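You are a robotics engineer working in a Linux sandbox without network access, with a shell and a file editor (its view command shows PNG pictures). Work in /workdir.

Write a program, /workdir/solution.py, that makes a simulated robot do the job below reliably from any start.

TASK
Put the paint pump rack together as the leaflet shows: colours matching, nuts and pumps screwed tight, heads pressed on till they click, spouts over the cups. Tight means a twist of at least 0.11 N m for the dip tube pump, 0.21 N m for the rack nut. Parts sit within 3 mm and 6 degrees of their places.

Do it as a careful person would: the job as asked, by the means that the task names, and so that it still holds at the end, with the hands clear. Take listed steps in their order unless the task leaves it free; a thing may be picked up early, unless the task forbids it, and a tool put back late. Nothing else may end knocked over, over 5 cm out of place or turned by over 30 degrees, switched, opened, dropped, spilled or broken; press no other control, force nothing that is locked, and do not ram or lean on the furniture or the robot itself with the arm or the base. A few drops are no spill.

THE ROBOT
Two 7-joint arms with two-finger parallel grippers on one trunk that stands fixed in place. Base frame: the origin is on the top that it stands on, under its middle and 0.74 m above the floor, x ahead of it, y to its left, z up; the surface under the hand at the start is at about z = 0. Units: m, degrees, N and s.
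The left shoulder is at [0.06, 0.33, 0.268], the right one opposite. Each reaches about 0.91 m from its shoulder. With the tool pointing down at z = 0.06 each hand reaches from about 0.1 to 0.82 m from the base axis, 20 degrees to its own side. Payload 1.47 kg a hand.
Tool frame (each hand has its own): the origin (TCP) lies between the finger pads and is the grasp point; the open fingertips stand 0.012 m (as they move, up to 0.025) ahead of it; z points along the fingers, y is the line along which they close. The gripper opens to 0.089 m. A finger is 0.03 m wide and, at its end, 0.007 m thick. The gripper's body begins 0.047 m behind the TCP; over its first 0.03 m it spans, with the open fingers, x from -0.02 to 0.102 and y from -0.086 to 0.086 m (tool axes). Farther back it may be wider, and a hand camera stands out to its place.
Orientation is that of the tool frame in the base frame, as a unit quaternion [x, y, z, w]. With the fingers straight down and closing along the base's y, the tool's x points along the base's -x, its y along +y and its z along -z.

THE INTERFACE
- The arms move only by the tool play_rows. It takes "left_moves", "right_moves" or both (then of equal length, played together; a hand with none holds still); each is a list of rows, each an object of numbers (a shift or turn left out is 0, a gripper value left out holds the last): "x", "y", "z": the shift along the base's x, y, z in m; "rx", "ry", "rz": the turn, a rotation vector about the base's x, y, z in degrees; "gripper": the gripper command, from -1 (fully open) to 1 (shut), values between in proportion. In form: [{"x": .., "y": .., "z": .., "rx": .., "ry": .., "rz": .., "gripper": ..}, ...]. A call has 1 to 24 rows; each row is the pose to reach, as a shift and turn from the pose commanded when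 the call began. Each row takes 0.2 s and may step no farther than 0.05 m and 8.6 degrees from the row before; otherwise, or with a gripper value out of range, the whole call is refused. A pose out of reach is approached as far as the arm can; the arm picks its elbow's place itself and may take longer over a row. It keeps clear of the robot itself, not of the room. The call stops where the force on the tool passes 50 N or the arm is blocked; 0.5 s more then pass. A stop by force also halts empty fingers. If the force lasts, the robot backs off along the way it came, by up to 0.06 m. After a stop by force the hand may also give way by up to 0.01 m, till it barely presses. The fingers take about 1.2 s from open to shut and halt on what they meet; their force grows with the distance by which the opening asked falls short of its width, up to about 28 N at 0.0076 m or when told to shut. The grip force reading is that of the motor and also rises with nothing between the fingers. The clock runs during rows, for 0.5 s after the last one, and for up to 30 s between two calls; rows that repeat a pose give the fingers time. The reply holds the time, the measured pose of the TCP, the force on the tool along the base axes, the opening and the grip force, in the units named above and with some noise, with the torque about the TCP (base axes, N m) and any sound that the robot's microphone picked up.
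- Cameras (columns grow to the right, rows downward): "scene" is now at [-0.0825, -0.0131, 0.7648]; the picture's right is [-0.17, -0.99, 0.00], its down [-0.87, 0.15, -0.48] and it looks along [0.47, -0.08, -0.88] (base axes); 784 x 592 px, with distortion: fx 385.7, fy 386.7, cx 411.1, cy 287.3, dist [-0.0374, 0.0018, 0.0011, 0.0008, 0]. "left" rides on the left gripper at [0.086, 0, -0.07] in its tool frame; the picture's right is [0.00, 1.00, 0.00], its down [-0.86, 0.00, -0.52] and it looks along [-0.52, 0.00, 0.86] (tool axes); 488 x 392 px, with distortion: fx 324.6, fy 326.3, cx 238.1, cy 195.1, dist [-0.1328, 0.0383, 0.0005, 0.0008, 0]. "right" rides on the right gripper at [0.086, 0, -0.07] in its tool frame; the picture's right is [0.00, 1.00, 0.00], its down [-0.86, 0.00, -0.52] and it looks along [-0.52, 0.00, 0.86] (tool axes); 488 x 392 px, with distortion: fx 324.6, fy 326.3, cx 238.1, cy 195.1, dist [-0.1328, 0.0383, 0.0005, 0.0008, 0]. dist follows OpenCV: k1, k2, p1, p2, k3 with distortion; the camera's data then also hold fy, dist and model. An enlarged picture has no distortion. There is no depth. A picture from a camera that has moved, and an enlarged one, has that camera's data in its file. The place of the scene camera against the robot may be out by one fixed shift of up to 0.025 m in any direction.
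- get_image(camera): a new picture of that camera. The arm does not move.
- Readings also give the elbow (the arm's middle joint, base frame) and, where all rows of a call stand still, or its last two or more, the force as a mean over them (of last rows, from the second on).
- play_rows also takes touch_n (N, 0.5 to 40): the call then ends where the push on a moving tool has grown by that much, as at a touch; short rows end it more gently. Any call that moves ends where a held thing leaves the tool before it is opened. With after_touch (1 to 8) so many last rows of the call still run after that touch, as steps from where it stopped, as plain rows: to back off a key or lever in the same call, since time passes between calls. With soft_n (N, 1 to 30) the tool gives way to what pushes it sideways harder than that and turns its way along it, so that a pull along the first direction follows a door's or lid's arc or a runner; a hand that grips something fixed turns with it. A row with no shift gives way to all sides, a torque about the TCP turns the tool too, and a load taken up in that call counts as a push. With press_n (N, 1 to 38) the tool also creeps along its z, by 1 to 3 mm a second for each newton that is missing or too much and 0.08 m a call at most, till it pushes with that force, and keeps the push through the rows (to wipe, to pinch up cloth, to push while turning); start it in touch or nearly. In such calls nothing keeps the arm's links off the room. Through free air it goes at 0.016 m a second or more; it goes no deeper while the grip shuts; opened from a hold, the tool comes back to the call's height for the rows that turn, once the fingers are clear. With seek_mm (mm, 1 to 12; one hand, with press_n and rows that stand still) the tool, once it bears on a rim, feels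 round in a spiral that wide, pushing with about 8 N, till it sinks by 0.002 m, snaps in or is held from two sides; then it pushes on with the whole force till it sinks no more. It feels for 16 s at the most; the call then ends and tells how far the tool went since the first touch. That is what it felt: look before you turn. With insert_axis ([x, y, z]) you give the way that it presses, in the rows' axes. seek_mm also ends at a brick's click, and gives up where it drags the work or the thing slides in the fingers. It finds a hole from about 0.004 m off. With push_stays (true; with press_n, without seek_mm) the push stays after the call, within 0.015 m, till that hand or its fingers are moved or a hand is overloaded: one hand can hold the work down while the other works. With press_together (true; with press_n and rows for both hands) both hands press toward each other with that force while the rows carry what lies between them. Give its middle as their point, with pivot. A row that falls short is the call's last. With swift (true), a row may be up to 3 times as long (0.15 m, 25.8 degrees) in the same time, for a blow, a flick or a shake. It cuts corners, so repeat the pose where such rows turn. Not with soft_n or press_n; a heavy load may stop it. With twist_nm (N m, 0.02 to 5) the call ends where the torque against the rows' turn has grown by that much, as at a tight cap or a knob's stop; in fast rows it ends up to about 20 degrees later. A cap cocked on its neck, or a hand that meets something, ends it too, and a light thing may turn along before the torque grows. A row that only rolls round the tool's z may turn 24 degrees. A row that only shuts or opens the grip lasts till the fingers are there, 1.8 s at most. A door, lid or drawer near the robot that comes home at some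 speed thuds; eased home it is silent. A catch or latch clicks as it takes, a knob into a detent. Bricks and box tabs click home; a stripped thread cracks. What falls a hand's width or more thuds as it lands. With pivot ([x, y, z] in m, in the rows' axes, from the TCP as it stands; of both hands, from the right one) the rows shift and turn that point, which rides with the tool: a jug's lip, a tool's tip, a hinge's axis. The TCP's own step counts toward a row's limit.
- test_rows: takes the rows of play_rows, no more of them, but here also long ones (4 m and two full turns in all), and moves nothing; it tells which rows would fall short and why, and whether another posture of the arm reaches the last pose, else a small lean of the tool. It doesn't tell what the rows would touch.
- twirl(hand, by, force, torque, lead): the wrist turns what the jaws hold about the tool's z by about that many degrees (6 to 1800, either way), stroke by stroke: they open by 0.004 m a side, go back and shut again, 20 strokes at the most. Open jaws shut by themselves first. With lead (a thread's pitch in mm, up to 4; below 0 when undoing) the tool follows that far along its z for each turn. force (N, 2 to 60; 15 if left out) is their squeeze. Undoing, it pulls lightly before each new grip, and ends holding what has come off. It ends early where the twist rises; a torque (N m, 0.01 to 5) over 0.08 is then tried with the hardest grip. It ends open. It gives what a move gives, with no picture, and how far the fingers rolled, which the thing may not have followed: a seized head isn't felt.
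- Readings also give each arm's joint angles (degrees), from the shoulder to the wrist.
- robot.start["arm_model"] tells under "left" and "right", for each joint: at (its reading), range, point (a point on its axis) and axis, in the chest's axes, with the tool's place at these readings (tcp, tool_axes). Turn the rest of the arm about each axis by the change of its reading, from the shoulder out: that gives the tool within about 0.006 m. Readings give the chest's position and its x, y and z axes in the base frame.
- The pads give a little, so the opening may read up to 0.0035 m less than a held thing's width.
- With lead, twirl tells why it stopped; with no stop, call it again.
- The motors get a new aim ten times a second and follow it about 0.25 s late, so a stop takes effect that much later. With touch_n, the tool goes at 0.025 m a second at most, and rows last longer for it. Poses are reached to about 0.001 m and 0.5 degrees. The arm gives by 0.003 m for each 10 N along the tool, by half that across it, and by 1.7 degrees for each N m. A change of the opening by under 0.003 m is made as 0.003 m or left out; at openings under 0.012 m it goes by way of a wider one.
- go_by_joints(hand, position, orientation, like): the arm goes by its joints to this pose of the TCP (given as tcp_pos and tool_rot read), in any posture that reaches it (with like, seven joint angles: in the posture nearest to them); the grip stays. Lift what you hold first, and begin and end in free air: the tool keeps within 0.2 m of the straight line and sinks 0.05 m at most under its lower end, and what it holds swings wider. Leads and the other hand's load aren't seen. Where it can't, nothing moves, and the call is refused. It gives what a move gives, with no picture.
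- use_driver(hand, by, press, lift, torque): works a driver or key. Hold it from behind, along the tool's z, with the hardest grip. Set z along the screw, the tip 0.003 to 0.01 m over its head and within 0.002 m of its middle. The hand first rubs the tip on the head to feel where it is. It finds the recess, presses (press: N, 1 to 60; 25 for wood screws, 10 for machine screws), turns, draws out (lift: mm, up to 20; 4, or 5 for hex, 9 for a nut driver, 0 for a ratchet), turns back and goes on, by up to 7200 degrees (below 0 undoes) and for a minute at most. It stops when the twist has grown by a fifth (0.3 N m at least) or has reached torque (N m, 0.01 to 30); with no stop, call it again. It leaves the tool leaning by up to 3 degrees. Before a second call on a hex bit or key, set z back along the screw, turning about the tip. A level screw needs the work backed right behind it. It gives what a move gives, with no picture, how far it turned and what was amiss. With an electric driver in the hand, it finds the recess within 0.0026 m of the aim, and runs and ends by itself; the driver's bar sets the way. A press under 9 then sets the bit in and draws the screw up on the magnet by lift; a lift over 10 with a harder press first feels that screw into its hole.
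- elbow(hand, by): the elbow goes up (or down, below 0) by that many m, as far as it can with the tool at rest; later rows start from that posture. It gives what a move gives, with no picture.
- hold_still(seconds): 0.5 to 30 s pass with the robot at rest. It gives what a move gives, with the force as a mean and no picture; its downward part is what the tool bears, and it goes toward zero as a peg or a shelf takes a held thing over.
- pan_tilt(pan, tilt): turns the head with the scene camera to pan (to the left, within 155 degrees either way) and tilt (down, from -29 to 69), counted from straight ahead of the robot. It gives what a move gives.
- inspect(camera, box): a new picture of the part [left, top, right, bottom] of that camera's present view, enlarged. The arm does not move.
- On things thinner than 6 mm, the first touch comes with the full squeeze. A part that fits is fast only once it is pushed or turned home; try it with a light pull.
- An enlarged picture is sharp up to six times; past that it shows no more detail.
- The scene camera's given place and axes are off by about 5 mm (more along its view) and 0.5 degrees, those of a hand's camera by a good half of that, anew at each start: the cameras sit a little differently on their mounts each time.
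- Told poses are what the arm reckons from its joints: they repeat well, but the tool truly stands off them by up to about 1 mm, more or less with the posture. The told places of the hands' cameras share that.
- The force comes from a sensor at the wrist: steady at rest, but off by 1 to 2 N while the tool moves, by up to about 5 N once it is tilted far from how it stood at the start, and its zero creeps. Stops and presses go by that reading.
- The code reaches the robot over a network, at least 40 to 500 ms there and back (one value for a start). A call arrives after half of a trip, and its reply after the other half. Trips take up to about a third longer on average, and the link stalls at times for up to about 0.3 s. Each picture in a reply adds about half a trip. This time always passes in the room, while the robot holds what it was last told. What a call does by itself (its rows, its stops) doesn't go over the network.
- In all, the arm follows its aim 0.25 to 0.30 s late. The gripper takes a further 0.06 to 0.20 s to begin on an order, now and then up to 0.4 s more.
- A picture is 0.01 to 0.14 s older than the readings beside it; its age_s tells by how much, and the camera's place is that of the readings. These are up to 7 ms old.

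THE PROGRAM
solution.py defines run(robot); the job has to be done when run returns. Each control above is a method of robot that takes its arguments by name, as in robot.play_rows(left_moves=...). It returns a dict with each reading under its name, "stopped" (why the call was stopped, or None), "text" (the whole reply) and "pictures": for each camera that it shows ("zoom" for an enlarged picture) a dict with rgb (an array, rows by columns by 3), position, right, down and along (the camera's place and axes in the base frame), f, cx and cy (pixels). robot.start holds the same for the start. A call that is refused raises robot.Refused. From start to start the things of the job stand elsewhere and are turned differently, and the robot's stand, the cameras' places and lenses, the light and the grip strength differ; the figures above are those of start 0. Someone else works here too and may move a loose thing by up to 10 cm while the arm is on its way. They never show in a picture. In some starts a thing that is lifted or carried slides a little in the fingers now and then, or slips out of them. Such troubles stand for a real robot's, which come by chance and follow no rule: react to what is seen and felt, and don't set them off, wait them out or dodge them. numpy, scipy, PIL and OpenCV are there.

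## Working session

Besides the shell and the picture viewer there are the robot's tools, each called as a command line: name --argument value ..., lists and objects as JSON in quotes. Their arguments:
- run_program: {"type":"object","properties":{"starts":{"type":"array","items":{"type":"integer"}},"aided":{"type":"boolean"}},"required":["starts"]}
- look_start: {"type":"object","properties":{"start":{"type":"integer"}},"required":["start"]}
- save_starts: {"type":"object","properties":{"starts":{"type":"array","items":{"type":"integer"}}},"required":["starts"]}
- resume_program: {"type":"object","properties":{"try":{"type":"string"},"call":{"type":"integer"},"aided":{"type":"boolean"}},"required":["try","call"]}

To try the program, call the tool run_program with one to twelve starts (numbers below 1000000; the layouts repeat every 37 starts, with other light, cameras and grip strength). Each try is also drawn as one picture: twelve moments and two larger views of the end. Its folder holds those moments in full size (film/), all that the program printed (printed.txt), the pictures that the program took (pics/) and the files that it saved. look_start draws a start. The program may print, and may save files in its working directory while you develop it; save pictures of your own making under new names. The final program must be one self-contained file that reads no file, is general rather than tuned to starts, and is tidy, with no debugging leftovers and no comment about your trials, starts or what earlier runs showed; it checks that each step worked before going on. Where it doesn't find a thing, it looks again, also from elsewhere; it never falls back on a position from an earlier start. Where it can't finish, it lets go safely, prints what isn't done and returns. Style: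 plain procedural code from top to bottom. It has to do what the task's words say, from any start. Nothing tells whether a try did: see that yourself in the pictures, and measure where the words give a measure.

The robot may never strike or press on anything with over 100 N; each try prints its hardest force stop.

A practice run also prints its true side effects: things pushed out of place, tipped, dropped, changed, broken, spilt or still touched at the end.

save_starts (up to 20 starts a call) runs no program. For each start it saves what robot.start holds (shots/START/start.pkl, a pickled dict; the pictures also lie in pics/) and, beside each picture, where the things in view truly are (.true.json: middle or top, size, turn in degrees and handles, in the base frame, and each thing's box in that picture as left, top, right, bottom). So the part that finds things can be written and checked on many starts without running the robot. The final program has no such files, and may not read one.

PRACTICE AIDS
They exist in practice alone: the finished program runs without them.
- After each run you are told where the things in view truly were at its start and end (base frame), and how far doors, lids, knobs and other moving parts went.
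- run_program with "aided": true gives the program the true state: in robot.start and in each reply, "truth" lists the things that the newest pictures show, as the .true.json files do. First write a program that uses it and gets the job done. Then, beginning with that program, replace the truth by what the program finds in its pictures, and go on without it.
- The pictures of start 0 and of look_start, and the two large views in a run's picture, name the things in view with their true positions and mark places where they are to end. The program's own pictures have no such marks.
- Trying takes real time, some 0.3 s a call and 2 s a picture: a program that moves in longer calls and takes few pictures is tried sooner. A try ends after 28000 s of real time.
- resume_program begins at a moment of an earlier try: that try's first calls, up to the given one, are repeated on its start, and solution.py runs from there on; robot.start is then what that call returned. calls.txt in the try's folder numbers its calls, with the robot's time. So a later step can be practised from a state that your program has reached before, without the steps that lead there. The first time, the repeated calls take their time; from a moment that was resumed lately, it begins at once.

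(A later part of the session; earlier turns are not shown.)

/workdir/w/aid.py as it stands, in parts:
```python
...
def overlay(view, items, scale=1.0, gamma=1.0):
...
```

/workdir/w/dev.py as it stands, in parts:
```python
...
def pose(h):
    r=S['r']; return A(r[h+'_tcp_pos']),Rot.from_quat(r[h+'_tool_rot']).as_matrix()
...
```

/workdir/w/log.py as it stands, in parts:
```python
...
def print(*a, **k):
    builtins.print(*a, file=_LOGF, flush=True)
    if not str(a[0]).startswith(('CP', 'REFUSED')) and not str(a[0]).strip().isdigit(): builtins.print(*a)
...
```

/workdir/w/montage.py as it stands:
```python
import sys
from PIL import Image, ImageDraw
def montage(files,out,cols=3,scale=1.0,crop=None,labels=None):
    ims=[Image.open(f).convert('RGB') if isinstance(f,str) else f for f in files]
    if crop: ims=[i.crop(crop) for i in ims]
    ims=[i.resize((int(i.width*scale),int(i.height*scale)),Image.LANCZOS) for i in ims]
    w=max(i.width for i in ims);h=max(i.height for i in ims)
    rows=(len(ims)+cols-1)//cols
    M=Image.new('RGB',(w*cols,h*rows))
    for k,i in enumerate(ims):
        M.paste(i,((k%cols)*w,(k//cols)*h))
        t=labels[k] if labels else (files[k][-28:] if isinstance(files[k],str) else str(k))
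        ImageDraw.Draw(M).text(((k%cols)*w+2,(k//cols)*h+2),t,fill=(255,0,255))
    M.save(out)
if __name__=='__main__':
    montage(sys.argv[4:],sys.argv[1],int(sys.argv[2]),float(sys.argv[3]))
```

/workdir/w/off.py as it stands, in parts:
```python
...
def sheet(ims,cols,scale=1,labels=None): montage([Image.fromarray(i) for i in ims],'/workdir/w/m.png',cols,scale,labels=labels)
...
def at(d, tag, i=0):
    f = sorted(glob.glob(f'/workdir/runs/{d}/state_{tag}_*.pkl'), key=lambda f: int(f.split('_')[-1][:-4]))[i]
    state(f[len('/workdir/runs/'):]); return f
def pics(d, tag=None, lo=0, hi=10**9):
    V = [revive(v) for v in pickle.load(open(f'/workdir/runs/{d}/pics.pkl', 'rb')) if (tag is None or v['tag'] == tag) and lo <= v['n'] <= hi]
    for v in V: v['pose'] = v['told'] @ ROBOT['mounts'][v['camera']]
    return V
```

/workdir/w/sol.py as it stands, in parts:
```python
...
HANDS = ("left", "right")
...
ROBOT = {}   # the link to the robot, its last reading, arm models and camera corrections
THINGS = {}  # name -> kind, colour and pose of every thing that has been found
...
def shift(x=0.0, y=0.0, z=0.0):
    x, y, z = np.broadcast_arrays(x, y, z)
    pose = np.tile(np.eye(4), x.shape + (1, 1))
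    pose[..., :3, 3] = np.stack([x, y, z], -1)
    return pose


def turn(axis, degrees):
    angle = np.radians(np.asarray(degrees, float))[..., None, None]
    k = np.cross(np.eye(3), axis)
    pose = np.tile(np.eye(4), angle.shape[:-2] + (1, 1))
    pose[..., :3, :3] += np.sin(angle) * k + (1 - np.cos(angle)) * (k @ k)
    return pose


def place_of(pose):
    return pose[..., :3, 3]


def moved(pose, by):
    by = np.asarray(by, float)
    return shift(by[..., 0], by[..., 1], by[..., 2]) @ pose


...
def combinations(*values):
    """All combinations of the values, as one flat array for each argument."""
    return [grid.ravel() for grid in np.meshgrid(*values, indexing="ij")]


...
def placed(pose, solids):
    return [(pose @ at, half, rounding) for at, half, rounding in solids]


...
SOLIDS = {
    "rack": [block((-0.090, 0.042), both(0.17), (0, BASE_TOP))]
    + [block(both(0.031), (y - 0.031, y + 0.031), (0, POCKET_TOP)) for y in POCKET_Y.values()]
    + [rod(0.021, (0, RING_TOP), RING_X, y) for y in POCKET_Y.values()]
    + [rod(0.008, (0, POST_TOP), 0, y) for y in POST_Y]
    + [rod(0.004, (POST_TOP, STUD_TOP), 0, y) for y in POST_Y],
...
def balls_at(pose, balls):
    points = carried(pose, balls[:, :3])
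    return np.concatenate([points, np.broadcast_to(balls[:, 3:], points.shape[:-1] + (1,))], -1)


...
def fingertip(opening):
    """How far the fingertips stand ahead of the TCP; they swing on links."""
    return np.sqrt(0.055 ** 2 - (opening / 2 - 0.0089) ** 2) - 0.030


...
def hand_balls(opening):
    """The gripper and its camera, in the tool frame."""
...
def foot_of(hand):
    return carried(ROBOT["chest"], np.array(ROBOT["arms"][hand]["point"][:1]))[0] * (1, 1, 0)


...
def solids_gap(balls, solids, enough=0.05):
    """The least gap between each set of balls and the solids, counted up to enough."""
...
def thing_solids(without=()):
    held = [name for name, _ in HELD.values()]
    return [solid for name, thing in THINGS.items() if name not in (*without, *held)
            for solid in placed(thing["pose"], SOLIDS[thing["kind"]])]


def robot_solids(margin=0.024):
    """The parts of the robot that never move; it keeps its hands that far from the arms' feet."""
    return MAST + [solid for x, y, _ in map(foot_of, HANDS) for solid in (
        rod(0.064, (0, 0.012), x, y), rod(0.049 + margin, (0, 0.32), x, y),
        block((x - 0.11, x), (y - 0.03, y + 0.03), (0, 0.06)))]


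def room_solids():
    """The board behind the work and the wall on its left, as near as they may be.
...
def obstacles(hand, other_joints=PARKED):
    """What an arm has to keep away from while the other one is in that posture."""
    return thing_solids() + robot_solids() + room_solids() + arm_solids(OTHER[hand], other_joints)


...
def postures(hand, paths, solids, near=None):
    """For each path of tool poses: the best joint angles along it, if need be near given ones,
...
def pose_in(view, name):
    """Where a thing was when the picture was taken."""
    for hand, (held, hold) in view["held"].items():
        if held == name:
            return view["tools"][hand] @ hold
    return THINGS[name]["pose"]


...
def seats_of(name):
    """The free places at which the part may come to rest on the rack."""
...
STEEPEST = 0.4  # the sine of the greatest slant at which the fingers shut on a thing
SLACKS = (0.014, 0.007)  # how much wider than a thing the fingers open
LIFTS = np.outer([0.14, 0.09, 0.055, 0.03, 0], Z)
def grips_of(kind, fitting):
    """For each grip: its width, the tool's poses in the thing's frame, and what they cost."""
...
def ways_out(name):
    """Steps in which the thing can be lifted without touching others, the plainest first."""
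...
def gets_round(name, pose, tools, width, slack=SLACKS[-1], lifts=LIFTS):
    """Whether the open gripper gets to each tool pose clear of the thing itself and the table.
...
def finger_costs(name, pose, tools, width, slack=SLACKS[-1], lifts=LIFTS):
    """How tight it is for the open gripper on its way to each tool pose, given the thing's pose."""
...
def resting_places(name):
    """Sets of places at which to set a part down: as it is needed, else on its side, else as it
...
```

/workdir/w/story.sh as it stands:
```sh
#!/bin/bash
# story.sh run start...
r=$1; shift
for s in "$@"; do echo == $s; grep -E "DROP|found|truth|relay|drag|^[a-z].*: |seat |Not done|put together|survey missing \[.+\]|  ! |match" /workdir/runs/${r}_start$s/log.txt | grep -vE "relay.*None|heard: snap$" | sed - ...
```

View /workdir/w/m.png

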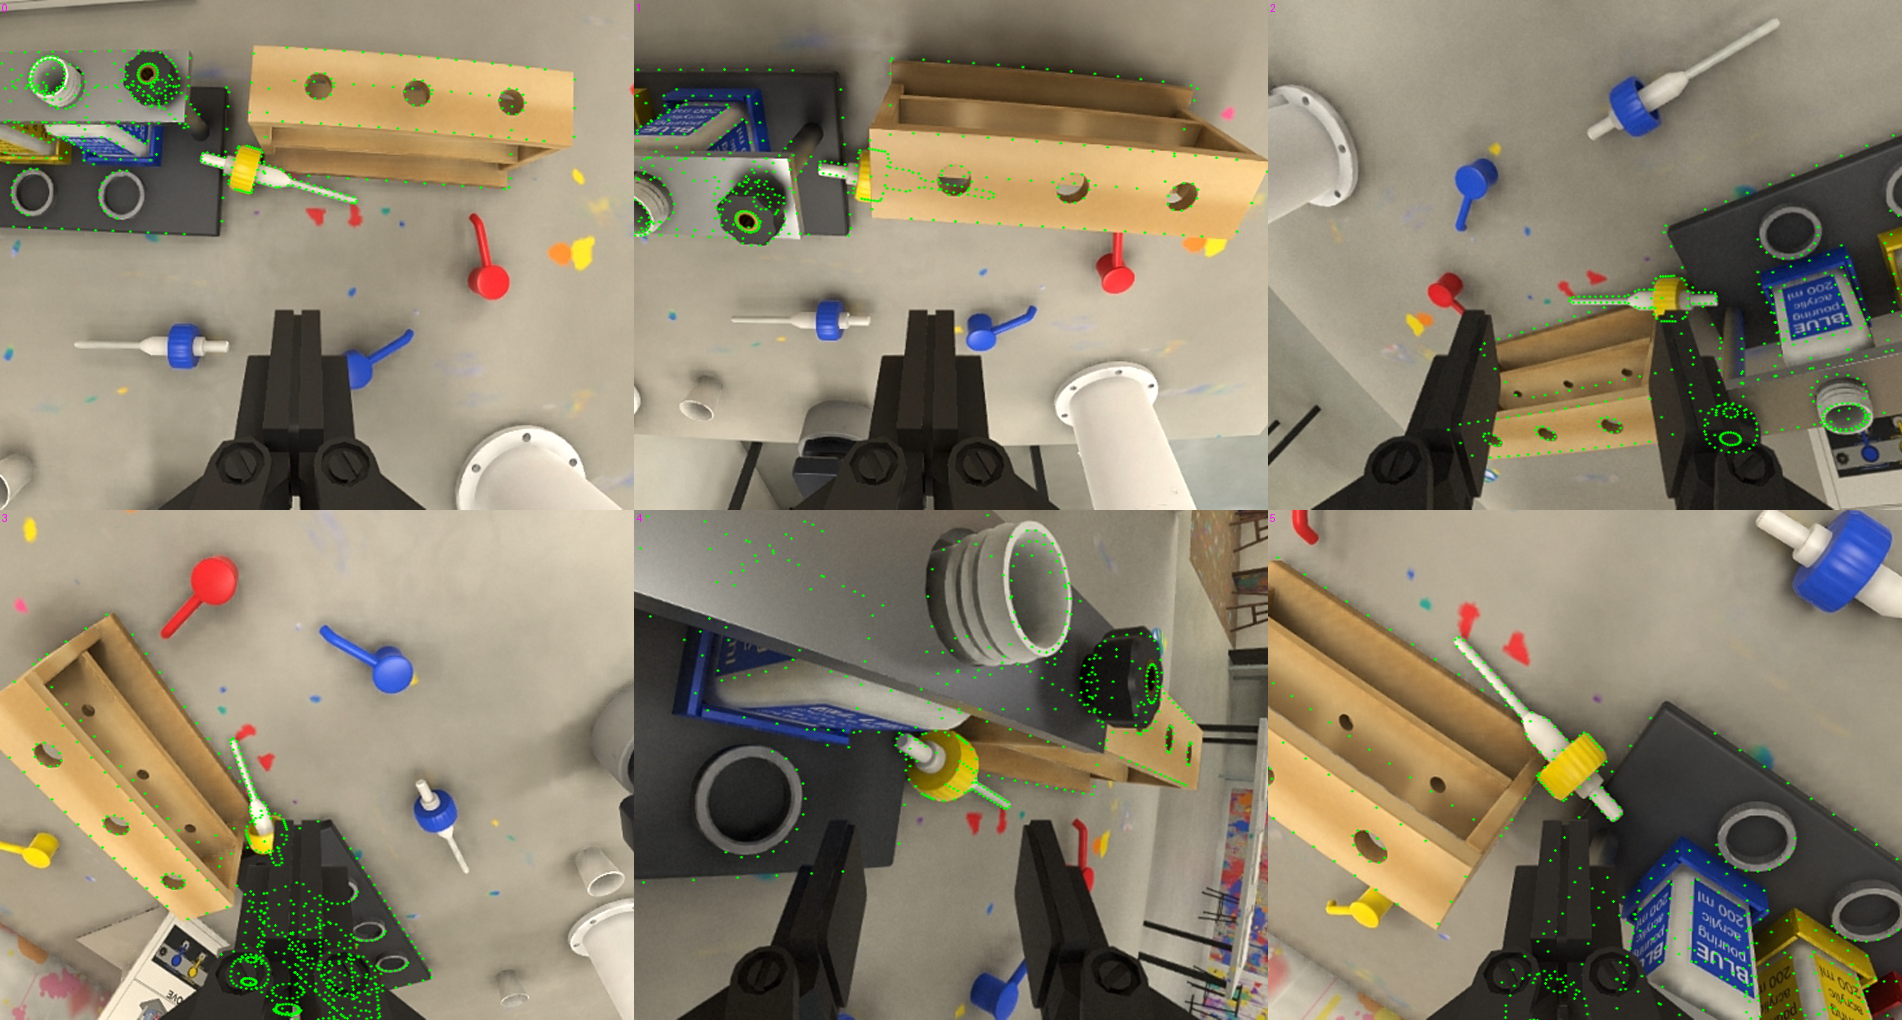

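```bash
cd /workdir/w; cat > q2.py <<'EOF'
from off import *
at('048_start546','yellow_pump',1); ROBOT['failures']=[]
name='yellow pump'; pose=THINGS[name]['pose']
ways=ways_out(name); print('ways',len(ways),[w[3].round(3).tolist() for w in ways])
goals=next(resting_places(name)); print(len(goals))
for width,holds,likings in grips_of('pump',False):
    useful=(gets_round(name,goals[0],goals[0]@holds,width).any(1)&(np.abs((pose@holds)[...,2,1])<STEEPEST).any(1))
    print(width,holds.shape,useful.sum())
    h=holds[useful]
    for lifts in ways+[LIFTS]:
        for slack in SLACKS:
            g=gets_round(name,pose,pose@h,width,slack,lifts)
            p=finger_costs(name,pose,pose@h,width,slack,lifts)
            sl=np.abs((pose@h)[...,2,1])
            print('  ',lifts[3].round(3),slack,'round',g.sum(),'free',np.isfinite(p).sum(),'flat',(np.isfinite(p)&(sl<STEEPEST)).sum(), sl[np.isfinite(p)].min() if np.isfinite(p).any() else None)
EOF
timeout 300 python3 q2.py
```

```text
ways 4 [[-0.021, 0.021, 0.03], [-0.03, 0.0, 0.03], [-0.021, -0.021, 0.03], [0.0, 0.0, 0.03]]
10
0.038 (144, 24, 4, 4) 82
   [-0.021  0.021  0.03 ] 0.014 round 68 free 0 flat 0 None
   [-0.021  0.021  0.03 ] 0.007 round 43 free 0 flat 0 None
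   [-0.03  0.    0.03] 0.014 round 59 free 0 flat 0 None
   [-0.03  0.    0.03] 0.007 round 43 free 0 flat 0 None
   [-0.021 -0.021  0.03 ] 0.014 round 162 free 0 flat 0 None
   [-0.021 -0.021  0.03 ] 0.007 round 95 free 0 flat 0 None
   [0.   0.   0.03] 0.014 round 178 free 0 flat 0 None
   [0.   0.   0.03] 0.007 round 188 free 0 flat 0 None
   [0.   0.   0.03] 0.014 round 178 free 0 flat 0 None
   [0.   0.   0.03] 0.007 round 188 free 0 flat 0 None
0.016 (144, 24, 4, 4) 39
   [-0.021  0.021  0.03 ] 0.014 round 17 free 0 flat 0 None
   [-0.021  0.021  0.03 ] 0.007 round 8 free 0 flat 0 None
   [-0.03  0.    0.03] 0.014 round 27 free 0 flat 0 None
   [-0.03  0.    0.03] 0.007 round 20 free 0 flat 0 None
   [-0.021 -0.021  0.03 ] 0.014 round 42 free 0 flat 0 None
   [-0.021 -0.021  0.03 ] 0.007 round 42 free 0 flat 0 None
   [0.   0.   0.03] 0.014 round 42 free 0 flat 0 None
   [0.   0.   0.03] 0.007 round 45 free 0 flat 0 None
   [0.   0.   0.03] 0.014 round 42 free 0 flat 0 None
   [0.   0.   0.03] 0.007 round 45 free 0 flat 0 None
0.009 (72, 24, 4, 4) 24
   [-0.021  0.021  0.03 ] 0.014 round 175 free 0 flat 0 None
   [-0.021  0.021  0.03 ] 0.007 round 185 free 0 flat 0 None
   [-0.03  0.    0.03] 0.014 round 160 free 0 flat 0 None
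   [-0.03  0.    0.03] 0.007 round 173 free 0 flat 0 None
   [-0.021 -0.021  0.03 ] 0.014 round 134 free 0 flat 0 None
   [-0.021 -0.021  0.03 ] 0.007 round 147 free 0 flat 0 None
   [0.   0.   0.03] 0.014 round 179 free 0 flat 0 None
   [0.   0.   0.03] 0.007 round 189 free 0 flat 0 None
   [0.   0.   0.03] 0.014 round 179 free 0 flat 0 None
   [0.   0.   0.03] 0.007 round 189 free 0 flat 0 None
0.0054 (144, 24, 4, 4) 72
   [-0.021  0.021  0.03 ] 0.014 round 14 free 0 flat 0 None
   [-0.021  0.021  0.03 ] 0.007 round 22 free 0 flat 0 None
   [-0.03  0.    0.03] 0.014 round 18 free 0 flat 0 None
   [-0.03  0.    0.03] 0.007 round 28 free 0 flat 0 None
   [-0.021 -0.021  0.03 ] 0.014 round 18 free 0 flat 0 None
   [-0.021 -0.021  0.03 ] 0.007 round 28 free 0 flat 0 None
   [0.   0.   0.03] 0.014 round 18 free 0 flat 0 None
   [0.   0.   0.03] 0.007 round 28 free 0 flat 0 None
   [0.   0.   0.03] 0.014 round 18 free 0 flat 0 None
   [0.   0.   0.03] 0.007 round 28 free 0 flat 0 None
```

```bash
cd /workdir/w; ./story.sh 048 539 | grep -v match | head -90; ./brief.sh 048 530 548 549 552 553 554 533 542 | cut -c1-170 | head -90
```

```text
== 539
 226 SEAT red bottle
 271 SEAT yellow bottle
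 316 SEAT blue bottle
 372 SEAT plate
 591 SEAT nut 1
 591 plan nut 2 relay z 0.000 tilt 0 ('left', 1.0, 0.014, 0.03, 'lean', 30)
 656 plan nut 2 relay z 0.000 tilt 0 ('right', 0.6, 0.014, 0.03, 'lean', 0)
 717 plan nut 2 relay z 0.000 tilt 0 ('right', 0.5, 0.014, 0.03, 'lean', 0)
 770 plan nut 2 relay z 0.000 tilt 0 ('right', 1.6, 0.014, 0.03, 'lean', 0)
 825 plan nut 2 relay z 0.000 tilt 0 ('right', 1.5, 0.014, 0.03, 'lean', 0)
 878 plan nut 2 relay z 0.000 tilt 0 ('right', 0.6, 0.014, 0.03, 'lean', 0)
 931 plan nut 2 relay z 0.000 tilt 0 ('right', 1.7, 0.014, 0.03, 'lean', 0)
 985 plan nut 2 relay z 0.000 tilt 0 ('right', 0.5, 0.014, 0.03, 'lean', 0)
 1037 plan nut 2 relay z 0.000 tilt 0 ('left', 1.2, 0.014, 0.03, 'lean', 30)
 1103 plan nut 2 relay z 0.000 tilt 0 ('right', 0.5, 0.014, 0.03, 'lean', 0)
 1168 plan nut 2 relay z 0.000 tilt 0 ('right', 1.6, 0.014, 0.03, 'lean', 0)
 1223 plan nut 2 relay z 0.000 tilt 0 ('right', 1.7, 0.014, 0.03, 'lean', 0)
nut 2: the nut 2 could not be picked up
 1281 plan nut 2 relay z 0.000 tilt 0 ('left', 1.2, 0.014, 0.03, 'lean', 30)
 1347 plan nut 2 relay z 0.000 tilt 0 ('right', 0.5, 0.014, 0.03, 'lean', 0)
 1410 plan nut 2 relay z 0.000 tilt 0 ('right', 1.5, 0.014, 0.03, 'lean', 0)
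 1465 plan nut 2 relay z 0.000 tilt 0 ('left', 1.2, 0.014, 0.03, 'lean', 30)
 1532 plan nut 2 relay z 0.000 tilt 0 ('right', 0.5, 0.014, 0.03, 'lean', 0)
 1597 plan nut 2 relay z 0.000 tilt 0 ('right', 0.6, 0.014, 0.03, 'lean', 0)
 1650 plan nut 2 relay z 0.000 tilt 0 ('right', 1.7, 0.014, 0.03, 'lean', 0)
 1705 plan nut 2 relay z 0.000 tilt 0 ('left', 1.2, 0.014, 0.03, 'lean', 30)
 1767 plan nut 2 relay z 0.000 tilt 0 ('right', 0.5, 0.014, 0.03, 'lean', 0)
 1832 plan nut 2 relay z 0.000 tilt 0 ('left', 1.2, 0.014, 0.03, 'lean', 30)
 1896 plan nut 2 relay z 0.000 tilt 0 ('right', 0.5, 0.014, 0.03, 'lean', 0)
 1963 plan nut 2 relay z 0.000 tilt 0 ('right', 1.6, 0.014, 0.03, 'lean', 0)
nut 2: the nut 2 could not be picked up
 2020 plan nut 2 relay z 0.000 tilt 0 ('left', 1.4, 0.014, 0.03, 'lean', 30)
 2083 plan nut 2 relay z 0.000 tilt 0 ('right', 0.6, 0.014, 0.03, 'lean', 0)
 2143 plan nut 2 relay z 0.000 tilt 0 ('right', 0.6, 0.014, 0.03, 'lean', 0)
 2195 plan nut 2 relay z 0.000 tilt 0 ('right', 1.7, 0.014, 0.03, 'lean', 0)
 2247 plan nut 2 relay z 0.000 tilt 0 ('right', 1.5, 0.014, 0.03, 'lean', 0)
 2298 plan nut 2 relay z 0.000 tilt 0 ('left', 1.2, 0.014, 0.03, 'lean', 30)
 2362 plan nut 2 relay z 0.000 tilt 0 ('right', 0.5, 0.014, 0.03, 'lean', 0)
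 2426 plan nut 2 relay z 0.000 tilt 0 ('right', 0.5, 0.014, 0.03, 'lean', 0)
 2479 plan nut 2 relay z 0.000 tilt 0 ('right', 1.6, 0.014, 0.03, 'lean', 0)
 2532 plan nut 2 relay z 0.000 tilt 0 ('right', 0.6, 0.014, 0.03, 'lean', 0)
 2586 plan nut 2 relay z 0.000 tilt 0 ('left', 1.2, 0.014, 0.03, 'lean', 30)
 2650 plan nut 2 relay z 0.000 tilt 0 ('right', 0.5, 0.014, 0.03, 'lean', 0)
nut 2: the nut 2 could not be picked up
 2718 plan nut 2 relay z 0.000 tilt 0 ('left', 1.2, 0.014, 0.03, 'lean', 30)
 2783 plan nut 2 relay z 0.000 tilt 0 ('right', 0.5, 0.014, 0.03, 'lean', 0)
 2845 plan nut 2 relay z 0.000 tilt 0 ('right', 0.5, 0.014, 0.03, 'lean', 0)
 2896 plan nut 2 relay z 0.000 tilt 0 ('left', 1.2, 0.014, 0.03, 'lean', 30)
 2962 plan nut 2 relay z 0.000 tilt 0 ('right', 1.3, 0.014, 0.03, 'lean', 0)
 3022 plan nut 2 relay z 0.000 tilt 0 ('right', 1.6, 0.014, 0.03, 'lean', 0)
 3066 ! in row 3 (right hand): the held thing left the tool
nut 2: the nut 2 is not between the fingers as it should be
 3130 found nut 2 [0.296 0.306 0.02 ] [-0.04 0.03 -1. ]
 3130 plan nut 2 relay z 0.015 tilt 90 ('right', 7.3, 0.014, 0.03, 'lean', 120)
 3186 plan nut 2 relay z 0.000 tilt 0 ('left', 4.1, 0.014, 0.03, 'lean', 45)
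REFUSED go_by_joints it found no way there; nothing moved
REFUSED go_by_joints it found no way there; nothing moved
 3316 found nut 2 [0.231 0.311 0.022] [-0.41 -0.49 -0.77]
 3316 plan nut 2 relay z 0.015 tilt 90 ('right', 2.9, 0.014, 0.03, 'lean', 135)
 3356 ! in row 1 (right hand): touch
nut 2: the fingers do not get round the nut 2
 3360 plan nut 2 relay z 0.015 tilt 90 ('right', 4.7, 0.014, 0.03, 'lean', 135)
 3405 plan nut 2 relay z 0.018 tilt 0 ('right', 7.0, 0.014, 0.03, 'lean', 75)
 3416 plan nut 2 relay z 0.015 tilt 90 ('right', 4.0, 0.014, 0.03, 'lean', 150)
REFUSED go_by_joints it found no way there; nothing moved
 3550 found nut 2 [0.224 0.277 0.005] [-0.05 -0.69 0.72]
 3773 SEAT nut 2
 3773 plan red pump relay z 0.019 tilt 90 ('right', 1.3, 0.014, 0.038, 'lean', 105)
 3960 SEAT red pump
 4110 SEAT yellow pump
 4291 SEAT blue pump
 4338 SEAT cup 1
 4387 SEAT cup 2
 4431 SEAT cup 3
 4461 ! in row 4 (left hand): the held thing left the tool
red head: the red head is not between the fingers as it should be
 4522 found red head [ 0.316 -0.265 0.013] [-0.99 0.13 0.08]
 4535 plan red head relay z 0.002 tilt 25 ('left', 6.9, 0.014, 0.008, 'lean', 80)
 4652 SEAT red head
 4717 SEAT yellow head
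 4778 SEAT blue head
The rack is put together.
== 530
red_pump@314  757 plan red pump None
red_pump@314  757 plan red pump relay z 0.019 tilt 90 ('right', 5.1, 0.014, 0.038, 'lean', 120)
yellow_pump@412  946 plan yellow pump None
yellow_pump@412  946 plan yellow pump relay z 0.019 tilt 90 ('right', 7.0, 0.014, 0.038, 'lean', 120)
yellow_pump@412  980 hold 0.32 ([0.2, -0.0, -1.3], [0.3, -0.2, -0.0]) w 0.0384
yellow_pump@412  1121 seat yellow pump ([-1.1, -0.6, -1.0], [-0.1, -0.2, -0.0]) score 0.45 seen 1.63
blue_pump@503  1121 plan blue pump None
blue_pump@503  1121 plan blue pump relay z 0.019 tilt 90 ('left', 0.8, 0.014, 0.038, 'lean', 105)
blue_pump@503  1190 match rack 2 0.41 ([0.423, 0.265, 0.0], 0)
red_head@707  1488 hold 0.66 ([-0.2, -0.2, -0.3], [-0.1, 0.1, -3.1]) w 0.0288
yellow_head@764  1577 seat yellow head ([-0.8, -0.4, 0.1], [0.5, -0.9, -4.5]) score 0.71 seen 2.20
blue_head@816 The rack is put together.
== 548
yellow_bottle@112  293 seat yellow bottle ([0.2, -3.2, 1.3], [-1.3, 0.3, 0.1]) score 0.62 seen 0.95
red_pump@310  889 ! play_rows stopped in row 4 (right hand): the held thing left the tool; the commanded pose is now the measured one
red_pump@310 red pump: the red pump is not between the fingers as it should be
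recover@327  894 find red pump
recover@327  928 match red pump 4 0.67 ([0.509, -0.274, 0.019], 89)
recover@327  964 match red pump 3 0.66 ([0.509, -0.274, 0.017], 90)
recover@327  964 found red pump [ 0.509 -0.274 0.017] [0.55 0.83 0.01]
red_pump@360  964 plan red pump None
red_pump@360  964 plan red pump relay z 0.019 tilt 90 ('right', 3.5, 0.014, 0.009, 'lean', 75, 'way', [0.03, 0.0, 0.03])
red_pump@360  1010 hold 0.47 ([0.8, -3.6, -0.5], [-0.6, 0.1, 0.0]) w 0.0088
yellow_pump@445  1168 plan yellow pump ('right', 10.2, 0.014, 0.038, 'lean', 75)
yellow_pump@445  1177 match stand 2 0.17 ([0.47, -0.282, -0.0], 0)
blue_pump@509  1373 match rack 2 0.14 ([0.429, 0.008, 0.0], 0)
cup_1@568  1513 match cup 1 2 0.45 ([0.519, 0.328, 0.037], 100)
cup_1@568  1513 recheck cup 1 True ([-26.9, -87.6, 36.9], [-86.6, 51.5, -23.4])
cup_1@568  1527 match cup 1 2 0.59 ([0.547, 0.361, -0.003], 11)
cup_1@568  1527 recheck cup 1 True ([3.3, 32.1, 48.4], [47.4, 103.7, -111.0])
cup_1@568  1562 hold 0.69 ([-1.7, -1.9, 1.2], [-2.9, 3.3, -0.1]) w 0.0388
blue_head@800  1869 match stand 2 0.48 ([0.472, -0.318, -0.0], 0)
blue_head@800  1869 recheck stand True ([16.6, 2.6, -0.0], [0.0, -0.0, 6.5])
blue_head@800  1869 plan blue head None
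blue_head@800  1869 plan blue head relay z 0.000 tilt 0 ('right', 6.0, 0.014, 0.029, 'lean', 30)
blue_head@800  1905 hold 0.63 ([0.3, 0.5, -0.0], [1.5, 1.4, 4.6]) w 0.0296
blue_head@800 The rack is put together.
== 549
plate@183  322 plan plate None
plate@183  322 plan plate relay z 0.000 tilt 0 None
plate@183  322 plan plate relay z 0.018 tilt 0 None
plate@183  322 plan blue pump relay z 0.019 tilt 90 ('left', 2.2, 0.014, 0.038, 'lean', 75)
red_pump@340  846 plan red pump ('right', 9.0, 0.014, 0.038, 'lean', 75, 'way', [-0.021, -0.021, 0.03])
yellow_head@688  1546 ! play_rows stopped in row 1 (left hand): the held thing left the tool; the commanded pose is now the measured one
yellow_head@688 yellow head: the yellow head is not between the fingers as it should be
recover@708  1550 find yellow head
recover@708  1576 match yellow head 4 0.89 ([0.064, -0.1, -0.0], 0)
recover@708  1605 match yellow head 3 0.83 ([0.065, -0.101, -0.0], 1)
recover@708  1605 found yellow head [ 0.065 -0.101 -0. ] [-0.01 0.01 1. ]
blue_head@795 The rack is put together.
== 552
plate@179  340 hold 0.32 ([-0.4, 0.3, 0.2], [-0.5, 0.3, -0.1]) w 0.0467
nut_1@221  388 ! play_rows heard: thud
nut_1@221  389 ! go_by_joints the held thing left the tool; the commanded pose is now the measured one
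nut_1@221 nut 1: the right arm was stopped: the held thing left the tool; the commanded pose is now the measured one
recover@240  394 find nut 1
recover@240  425 match nut 1 4 0.72 ([0.124, 0.148, 0.005], 45)
recover@240  453 match nut 1 3 0.68 ([0.125, 0.148, 0.006], 44)
recover@240  453 found nut 1 [0.125 0.148 0.006] [0.05 0.7 0.71]
recover@240  453 match cup 1 7 0.31 ([0.286, 0.562, 0.032], 134)
nut_1@269  453 plan nut 1 None
nut_1@269  453 plan nut 1 relay z 0.000 tilt 0 ('right', 3.5, 0.014, 0.03, 'lean', 45)
nut_1@269  502 ! play_rows stopped in row 1 (right hand): the held thing left the tool; the commanded pose is now the measured one
nut_1@269 nut 1: the nut 1 is not between the fingers as it should be
recover@291  507 find nut 1
recover@291  528 match nut 1 4 0.35 ([0.313, 0.241, 0.021], 128)
recover@291  567 match nut 1 3 0.55 ([0.317, 0.238, 0.014], 86)
recover@291  567 found nut 1 [0.317 0.238 0.014] [0.03 1. 0.07]
nut_1@321  567 plan nut 1 None
nut_1@321  567 plan nut 1 relay z 0.000 tilt 0 None
nut_1@321  567 plan nut 1 relay z 0.018 tilt 0 None
nut_1@321  567 plan nut 1 relay z 0.015 tilt 90 ('right', 6.6, 0.007, 0.03, 'lean', 90)
nut_1@321  629 plan nut 1 None
nut_1@321  629 plan nut 1 relay z 0.000 tilt 0 ('left', 4.2, 0.014, 0.03, 'lean', 45)
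red_pump@494  1150 recheck yellow head True ([4.8, 1.3, -0.0], [-0.0, 0.0, -0.2])
yellow_pump@552  1311 recheck yellow pump True ([-4.5, 2.8, 1.6], [-0.5, -0.5, -0.1])
blue_pump@635  1457 plan blue pump ('right', 11.8, 0.014, 0.038, 'lean', 75)
yellow_head@846  1853 hold 0.80 ([-0.2, 0.2, 1.0], [0.2, 0.2, 2.7]) w 0.0285
blue_head@896 The rack is put together.
== 553
plate@179  297 hold 0.27 ([0.9, -0.6, -0.6], [-0.4, -0.1, -0.0]) w 0.0467
nut_2@260  521 plan nut 2 None
nut_2@260  521 plan nut 2 relay z 0.000 tilt 0 ('right', 1.1, 0.014, 0.03, 'lean', 0)
red_pump@341  788 plan red pump ('left', 10.0, 0.014, 0.038, 'lean', 75)
blue_pump@459  1046 plan blue pump None
blue_pump@459  1046 plan blue pump relay z 0.019 tilt 90 ('left', 5.7, 0.014, 0.038, 'lean', 105)
blue_pump@459  1070 hold 0.31 ([1.0, -0.0, 0.7], [-0.1, 0.1, 0.0]) w 0.0381
red_head@659  1371 plan red head None
red_head@659  1371 plan red head relay z 0.000 tilt 0 ('right', 0.4, 0.014, 0.029, 'lean', 0)
```

```bash
cd /workdir/w; cat > q3.py <<'EOF'
from off import *
at('048_start539','nut_2',1); ROBOT['failures']=[]
name='nut 2'; pose=THINGS[name]['pose']; print(place_of(pose), place_of(THINGS['rack']['pose']))
goals=seats_of(name); print(place_of(goals))
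print([ (place_of(a)-h)[:2] for a,h,_ in room_solids()])
for width,holds,likings in grips_of('nut',True):
    for i in range(len(holds)):
        c=finger_costs(name,goals[0],goals[0]@holds[i],width); print(i,np.round(c,1))
        for hand in HANDS:
            tools=goals[0]@holds[i]
            j,s=postures(hand,moved(tools[:,None],LIFTS),obstacles(hand)); print(hand,np.round(s,1), j[s.argmin(),0].round())
            j,s=postures(hand,moved(tools[:,None],LIFTS),[]); print(hand,'no obst',np.round(s,1), j[s.argmin(),0].round())
        break
at('048_start539','nut_2',-1); print(place_of(THINGS[name]['pose']), place_of(THINGS['rack']['pose']))
EOF
timeout 300 python3 q3.py; grep -n "nut 2\|nut_2" ../runs/048_start539/log.txt | tail -22 | cut -c1-200
```

```text
[ 0.2302  0.2819 -0.    ] [0.3724 0.2572 0.    ]
[[0.3729 0.4072 0.131 ]]
[array([ 0.7074, -2.    ]), array([-2.    ,  0.9072])]
0 [0.4 0.4 0.4 0.4 0.4 0.4 0.4 0.4 0.4 0.4 0.4 0.4 0.4 0.4 0.4 0.4 0.4 0.4 0.4 0.4 0.4 0.4 0.4 0.4]
left [1.5 inf 1.4 0.2 0.2 0.2 0.2 0.2 0.2 0.2 0.1 0.1 0.1 0.1 0.1 0.1 0.1 0.2 0.2 0.2 0.2 0.2 0.2 0.3] [-14. -31.  -0. 134.  -0.  77.   1.]
left no obst [1.5 inf 1.4 0.2 0.2 0.2 0.2 0.2 0.2 0.2 0.1 0.1 0.1 0.1 0.1 0.1 0.1 0.2 0.2 0.2 0.2 0.2 0.2 0.3] [-14. -31.  -0. 134.  -0.  77.   1.]
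right [inf inf inf inf inf inf inf inf inf inf inf inf inf inf inf inf inf inf inf inf inf inf inf inf] [0. 0. 0. 0. 0. 0. 0.]
right no obst [inf inf inf inf inf inf inf inf inf inf inf inf inf inf inf inf inf inf inf inf inf inf inf inf] [0. 0. 0. 0. 0. 0. 0.]
[0.2299 0.3085 0.0223] [0.3728 0.2569 0.    ]
279:  3386   set_down nut 2
281:  3405  plan nut 2  None cpu 0.1
282:  3405  plan nut 2 relay z 0.000 tilt 0 None cpu 1.2
283:  3405  plan nut 2 relay z 0.018 tilt 0 ('right', 7.0, 0.014, 0.03, 'lean', 75, 'way', [0.0, 0.0, 0.03]) cpu 3.2
284:  3416    match nut 2 2 0.57 ([0.245, 0.183, 0.018], 159)
285:  3416   recheck nut 2 True ([-8.8, -5.8, 11.4], [-96.3, 72.3, -110.3])
286:  3416  plan nut 2  None cpu 0.0
287:  3416  plan nut 2 relay z 0.000 tilt 0 None cpu 0.7
288:  3416  plan nut 2 relay z 0.018 tilt 0 None cpu 0.9
289:  3416  plan nut 2 relay z 0.015 tilt 90 ('right', 4.0, 0.014, 0.03, 'lean', 150, 'way', [0.0, 0.0, 0.03]) cpu 0.5
290:  3429   recheck nut 2 True ([-1.0, -0.5, -0.8], [-0.2, 2.9, -0.0])
291:  3436   recheck nut 2 True ([-2.5, -0.9, 0.6], [-3.2, 12.5, -0.0])
292:  3450   set_down nut 2
296:  3480    match nut 2 2 0.34 ([0.345, 0.347, 0.05], 127)
297:  3480   recheck nut 2 False ([0.0, -0.0, 0.0], [0.0, 0.0, -0.0])
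298:  3480   find nut 2
299:  3512    match nut 2 4 0.62 ([0.226, 0.264, 0.025], 156)
300:  3550    match nut 2 3 0.66 ([0.224, 0.277, 0.005], 44)
301:  3550   found nut 2 [0.224 0.277 0.005] [-0.05 -0.69  0.72]
302:  3550  plan nut 2  ('left', 2.5, 0.014, 0.03, 'lean', 0, 'way', [0.0, 0.0, 0.03]) cpu 0.1
303:  3561   recheck nut 2 True ([-1.3, 1.1, -0.4], [4.4, 4.0, -0.0])
312:  3773   seat nut 2 ([-0.1, 0.1, -0.8], [-0.2, -0.3, 0.0]) score 0.61 seen 1.16
```

```bash
cd /workdir/w; cat > q4.py <<'EOF'
from off import *
at('048_start539','nut_2',1)
for r in np.arange(0.15,0.3,0.01).tolist()+[0.7,0.72,0.74,0.76,0.78,0.8]:
    t=shift(*(foot_of('left')+(r*0.8,-r*0.6,0.03)))@turn(Y,180)@turn(Z,np.arange(0,360,30))
    j,s=postures('left',moved(t[:,None],LIFTS),robot_solids()); print(round(r,2),np.round(s.min(),1),end='; ')
print()
at('048_start546','yellow_pump',1); ROBOT['failures']=[]
name='yellow pump'; pose=THINGS[name]['pose']
solids=thing_solids((name,))+robot_solids()+room_solids()
res=[]
for width,zs,reaches in ((0.0054,(-0.048,-0.06,-0.07,-0.08,-0.088),(0.001,0.002,0.004)),(0.016,(-0.018,),(0.002,0.004,0.008)),(0.009,(0.045,),(0.002,0.006)),(0.038,(0.011,),(0.002,0.004,0.008))):
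    z,lean,reach,aside,spin=combinations(zs,range(-180,180,5),reaches,(0,0.011,-0.011),range(0,360,5))
    tools=pose@turn(Z,spin)@shift(z=z)@turn(Y,180+lean)@shift(aside,0,reach-fingertip(width))
    k=(np.abs(tools[:,2,1])<0.75)&(tools[:,2,2]<0); 
    tools,z,lean,reach,aside=tools[k],z[k],lean[k],reach[k],aside[k]
    b=balls_at(tools,hand_balls(width+0.007))
    tb=(b[...,2]-b[...,3]).min(1); k=tb>0.0005
    tools,z,lean,reach,aside,tb,b=tools[k],z[k],lean[k],reach[k],aside[k],tb[k],b[k]
    g=solids_gap(b,solids); own=solids_gap(balls_at(tools,hand_balls(width+0.003)),placed(pose,SOLIDS['pump']))
    sl=np.degrees(np.arcsin(np.abs(tools[:,2,1])))
    print('width',width)
    for lo,hi in ((0,10),(10,18),(18,24),(24,32),(32,40),(40,50)):
        m=np.flatnonzero((sl>=lo)&(sl<hi)&(own>0))
        if len(m):
            i=m[g[m].argmax()]; print('  slant %.0f gap %.1f z %.3f lean %d reach %.3f aside %.3f table %.1f'%(sl[i],g[i]*1e3,z[i],lean[i],reach[i],aside[i],tb[i]*1e3),tools[i,:3,2].round(2),tools[i,:3,0].round(2))
EOF
timeout 500 python3 q4.py
```

```text
0.15 inf; 0.16 inf; 0.17 inf; 0.18 inf; 0.19 inf; 0.2 inf; 0.21 inf; 0.22 inf; 0.23 2.0; 0.24 1.1; 0.25 0.9; 0.26 0.7; 0.27 0.5; 0.28 0.4; 0.29 0.2; 0.7 0.6; 0.72 inf; 0.74 inf; 0.76 inf; 0.78 inf; 0.8 inf; 
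width 0.0054
  slant 8 gap 2.2 z -0.070 lean 125 reach 0.001 aside 0.011 table 0.5 [ 0.3   0.64 -0.71] [0.11 0.72 0.69]
  slant 13 gap 1.3 z -0.070 lean -100 reach 0.001 aside -0.011 table 0.6 [ 0.3   0.25 -0.92] [-0.21 -0.92 -0.32]
  slant 18 gap 2.7 z -0.070 lean -80 reach 0.001 aside 0.011 table 0.6 [ 0.29 -0.11 -0.95] [-0.31 -0.95  0.01]
  slant 28 gap 2.0 z -0.048 lean -80 reach 0.001 aside 0.011 table 2.0 [ 0.44 -0.16 -0.88] [-0.34 -0.94 -0.  ]
  slant 33 gap 3.0 z -0.048 lean -80 reach 0.001 aside 0.011 table 0.9 [ 0.51 -0.18 -0.84] [-0.35 -0.94 -0.01]
width 0.016
  slant 8 gap -5.4 z -0.018 lean 135 reach 0.002 aside 0.011 table 7.2 [ 0.31  0.75 -0.58] [0.05 0.6  0.8 ]
  slant 13 gap -0.6 z -0.018 lean 135 reach 0.002 aside 0.011 table 5.8 [ 0.37  0.74 -0.57] [-0.    0.61  0.79]
  slant 23 gap 2.8 z -0.018 lean 135 reach 0.002 aside 0.011 table 3.0 [ 0.48  0.7  -0.53] [-0.12  0.65  0.75]
  slant 28 gap 3.8 z -0.018 lean 135 reach 0.002 aside 0.011 table 1.7 [ 0.53  0.68 -0.5 ] [-0.17  0.67  0.73]
  slant 38 gap 7.0 z -0.018 lean -65 reach 0.002 aside 0.011 table 0.7 [ 0.46 -0.44 -0.77] [-0.5  -0.85  0.18]
width 0.009
  slant 8 gap -9.4 z 0.045 lean 100 reach 0.002 aside 0.000 table 15.0 [ 0.22  0.28 -0.93] [0.22 0.92 0.32]
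  slant 13 gap -9.0 z 0.045 lean -105 reach 0.002 aside -0.011 table 17.2 [ 0.32  0.33 -0.89] [-0.18 -0.9  -0.4 ]
  slant 23 gap -2.3 z 0.045 lean -110 reach 0.002 aside -0.011 table 14.7 [ 0.48  0.36 -0.8 ] [-0.1  -0.88 -0.46]
  slant 28 gap -3.3 z 0.045 lean -110 reach 0.002 aside -0.011 table 13.7 [ 0.55  0.33 -0.76] [-0.07 -0.89 -0.44]
  slant 33 gap -3.9 z 0.045 lean -100 reach 0.002 aside -0.011 table 13.1 [ 0.6   0.15 -0.78] [-0.16 -0.94 -0.3 ]
  slant 43 gap -4.8 z 0.045 lean -80 reach 0.002 aside -0.011 table 12.2 [ 0.64 -0.23 -0.73] [-0.37 -0.93 -0.03]
width 0.038
  slant 8 gap -9.3 z 0.011 lean 135 reach 0.004 aside 0.000 table 0.6 [ 0.31  0.75 -0.58] [0.05 0.6  0.8 ]
  slant 13 gap -8.2 z 0.011 lean 145 reach 0.004 aside 0.011 table 7.2 [ 0.36  0.83 -0.42] [-0.07  0.48  0.88]
  slant 23 gap -4.8 z 0.011 lean -80 reach 0.004 aside 0.000 table 4.1 [ 0.37 -0.13 -0.92] [-0.33 -0.95  0.  ]
  slant 28 gap -4.4 z 0.011 lean 130 reach 0.002 aside 0.011 table 1.6 [ 0.54  0.62 -0.56] [-0.12  0.72  0.68]
  slant 33 gap -2.0 z 0.011 lean -60 reach 0.002 aside 0.011 table 0.7 [ 0.36 -0.49 -0.79] [-0.51 -0.82  0.28]
```

```bash
cd /workdir/w; awk '/CP red_head/,0' ../runs/048_start530/log.txt | cut -c1-200; grep -h "seat .* head" ../runs/04[038]_*/log.txt | sed -E 's/.*\], \[(.*)\]\).*/\1/' | awk -F, '{print $3}' | sort -n | tr '\n' ' '
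```

```text
CP red_head 707 t 1453.1 real 1903
  1453  plan red head  ('left', 2.4, 0.014, 0.029, 'lean', 0, 'way', [0.0, 0.0, 0.03]) cpu 0.7
  1488   hold 0.66 ([-0.2, -0.2, -0.3], [-0.1, 0.1, -3.1]) w 0.0288
  1488   recheck rack True ([0.0, 1.7, -0.0], [0.0, -0.0, 0.1])
  1494   hold 0.58 ([-0.2, -0.0, -0.2], [-0.2, -0.1, 0.1]) w 0.0288
  1508   push False [0.4, -0.4, 5.3] F [-0.4, -1.0, 20.5]
  1512   ! play_rows heard: snap
  1512   push True [0.2, -0.9, 11.0] F [2.3, -0.9, 23.0]
  1514   stem_enters True [1.3, -0.2, -10.4] F [8.5, 1.6, 3.2] w 0.0288  snap
  1517   seat red head ([-0.4, -0.5, 0.2], [1.0, -0.7, -0.1]) score 0.66 seen 1.06
CP yellow_head 764 t 1517.4 real 1993
  1517  plan yellow head  ('left', 3.1, 0.014, 0.029, 'lean', 0, 'way', [0.0, 0.0, 0.03]) cpu 1.6
  1546   hold 0.61 ([0.7, -0.7, 0.2], [-0.0, -0.3, 2.3]) w 0.0288
  1553   hold 0.60 ([-0.0, -0.2, 0.1], [0.0, -0.1, -0.2]) w 0.0288
  1566   push False [0.8, 0.0, 5.8] F [0.4, 1.3, 20.5]
  1571   ! play_rows heard: snap
  1571   push True [-0.3, -0.4, 11.6] F [3.9, 0.5, 24.8]
  1574   stem_enters True [1.7, -0.1, -11.0] F [9.1, 1.3, 3.8] w 0.0285  snap
  1577   seat yellow head ([-0.8, -0.4, 0.1], [0.5, -0.9, -4.5]) score 0.71 seen 2.20
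CP blue_head 816 t 1577.0 real 2090
  1577  plan blue head  ('left', 4.1, 0.014, 0.029, 'lean', 0, 'way', [0.0, 0.0, 0.03]) cpu 0.4
  1602   hold 0.69 ([0.1, -0.3, 0.2], [-0.1, -0.0, -0.6]) w 0.0288
  1608   hold 0.77 ([0.0, -0.2, 0.1], [-0.1, 0.1, -0.0]) w 0.0288
  1622   push False [-0.2, -0.3, 5.3] F [-0.1, 0.2, 20.5]
  1628   ! play_rows heard: snap
  1628   push True [-0.4, 0.1, 11.1] F [1.2, -0.7, 26.5]
  1630   stem_enters True [1.6, -0.5, -10.8] F [5.9, -2.2, 3.5] w 0.0288  snap
  1634   seat blue head ([-0.4, 0.2, 1.1], [0.4, -0.7, -0.1]) score 0.72 seen 2.40
The rack is put together.
CP end 871 t 1639.9 real 2187
 -4.5  -1.3  -0.8  -0.7  -0.7  -0.7  -0.5  -0.5  -0.4  -0.4  -0.4  -0.4  -0.4  -0.3  -0.3  -0.3  -0.2  -0.2  -0.2  -0.1  -0.1  -0.1  -0.1  -0.1  -0.1  -0.1  -0.1  -0.1  -0.1  -0.1  -0.0  -0.0  -0.0  -0.0  -0.0  -0.0  0.0  0.0  0.0  0.1  0.1  0.1  0.1  0.1  0.1  0.1  0.1  0.1  0.2  0.2  0.2  0.2  0.2  0.2  0.2  0.2  0.2  0.2  0.2  0.3  0.3  0.3  0.4  0.4  0.4  0.4  0.5  0.5  0.6  0.7  2.4 
```

```bash
cd /workdir/w; cat > q5.py <<'EOF'
from off import *
at('048_start530','blue_head',0)
V=pics('048_start530','yellow head')
print([(v['n'],v['camera']) for v in V])
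ims=[]
for v in V[-8:]:
    ims.append(overlay(v,[(THINGS['yellow head'],pose_in(v,'yellow head'))],480/v['rgb'].shape[1]))
sheet(ims,4)
EOF
timeout 300 python3 q5.py
```

```text
[(767, 'left'), (768, 'scene'), (771, 'left'), (772, 'scene'), (784, 'left'), (785, 'scene'), (787, 'left'), (788, 'scene'), (815, 'left'), (816, 'scene')]
```

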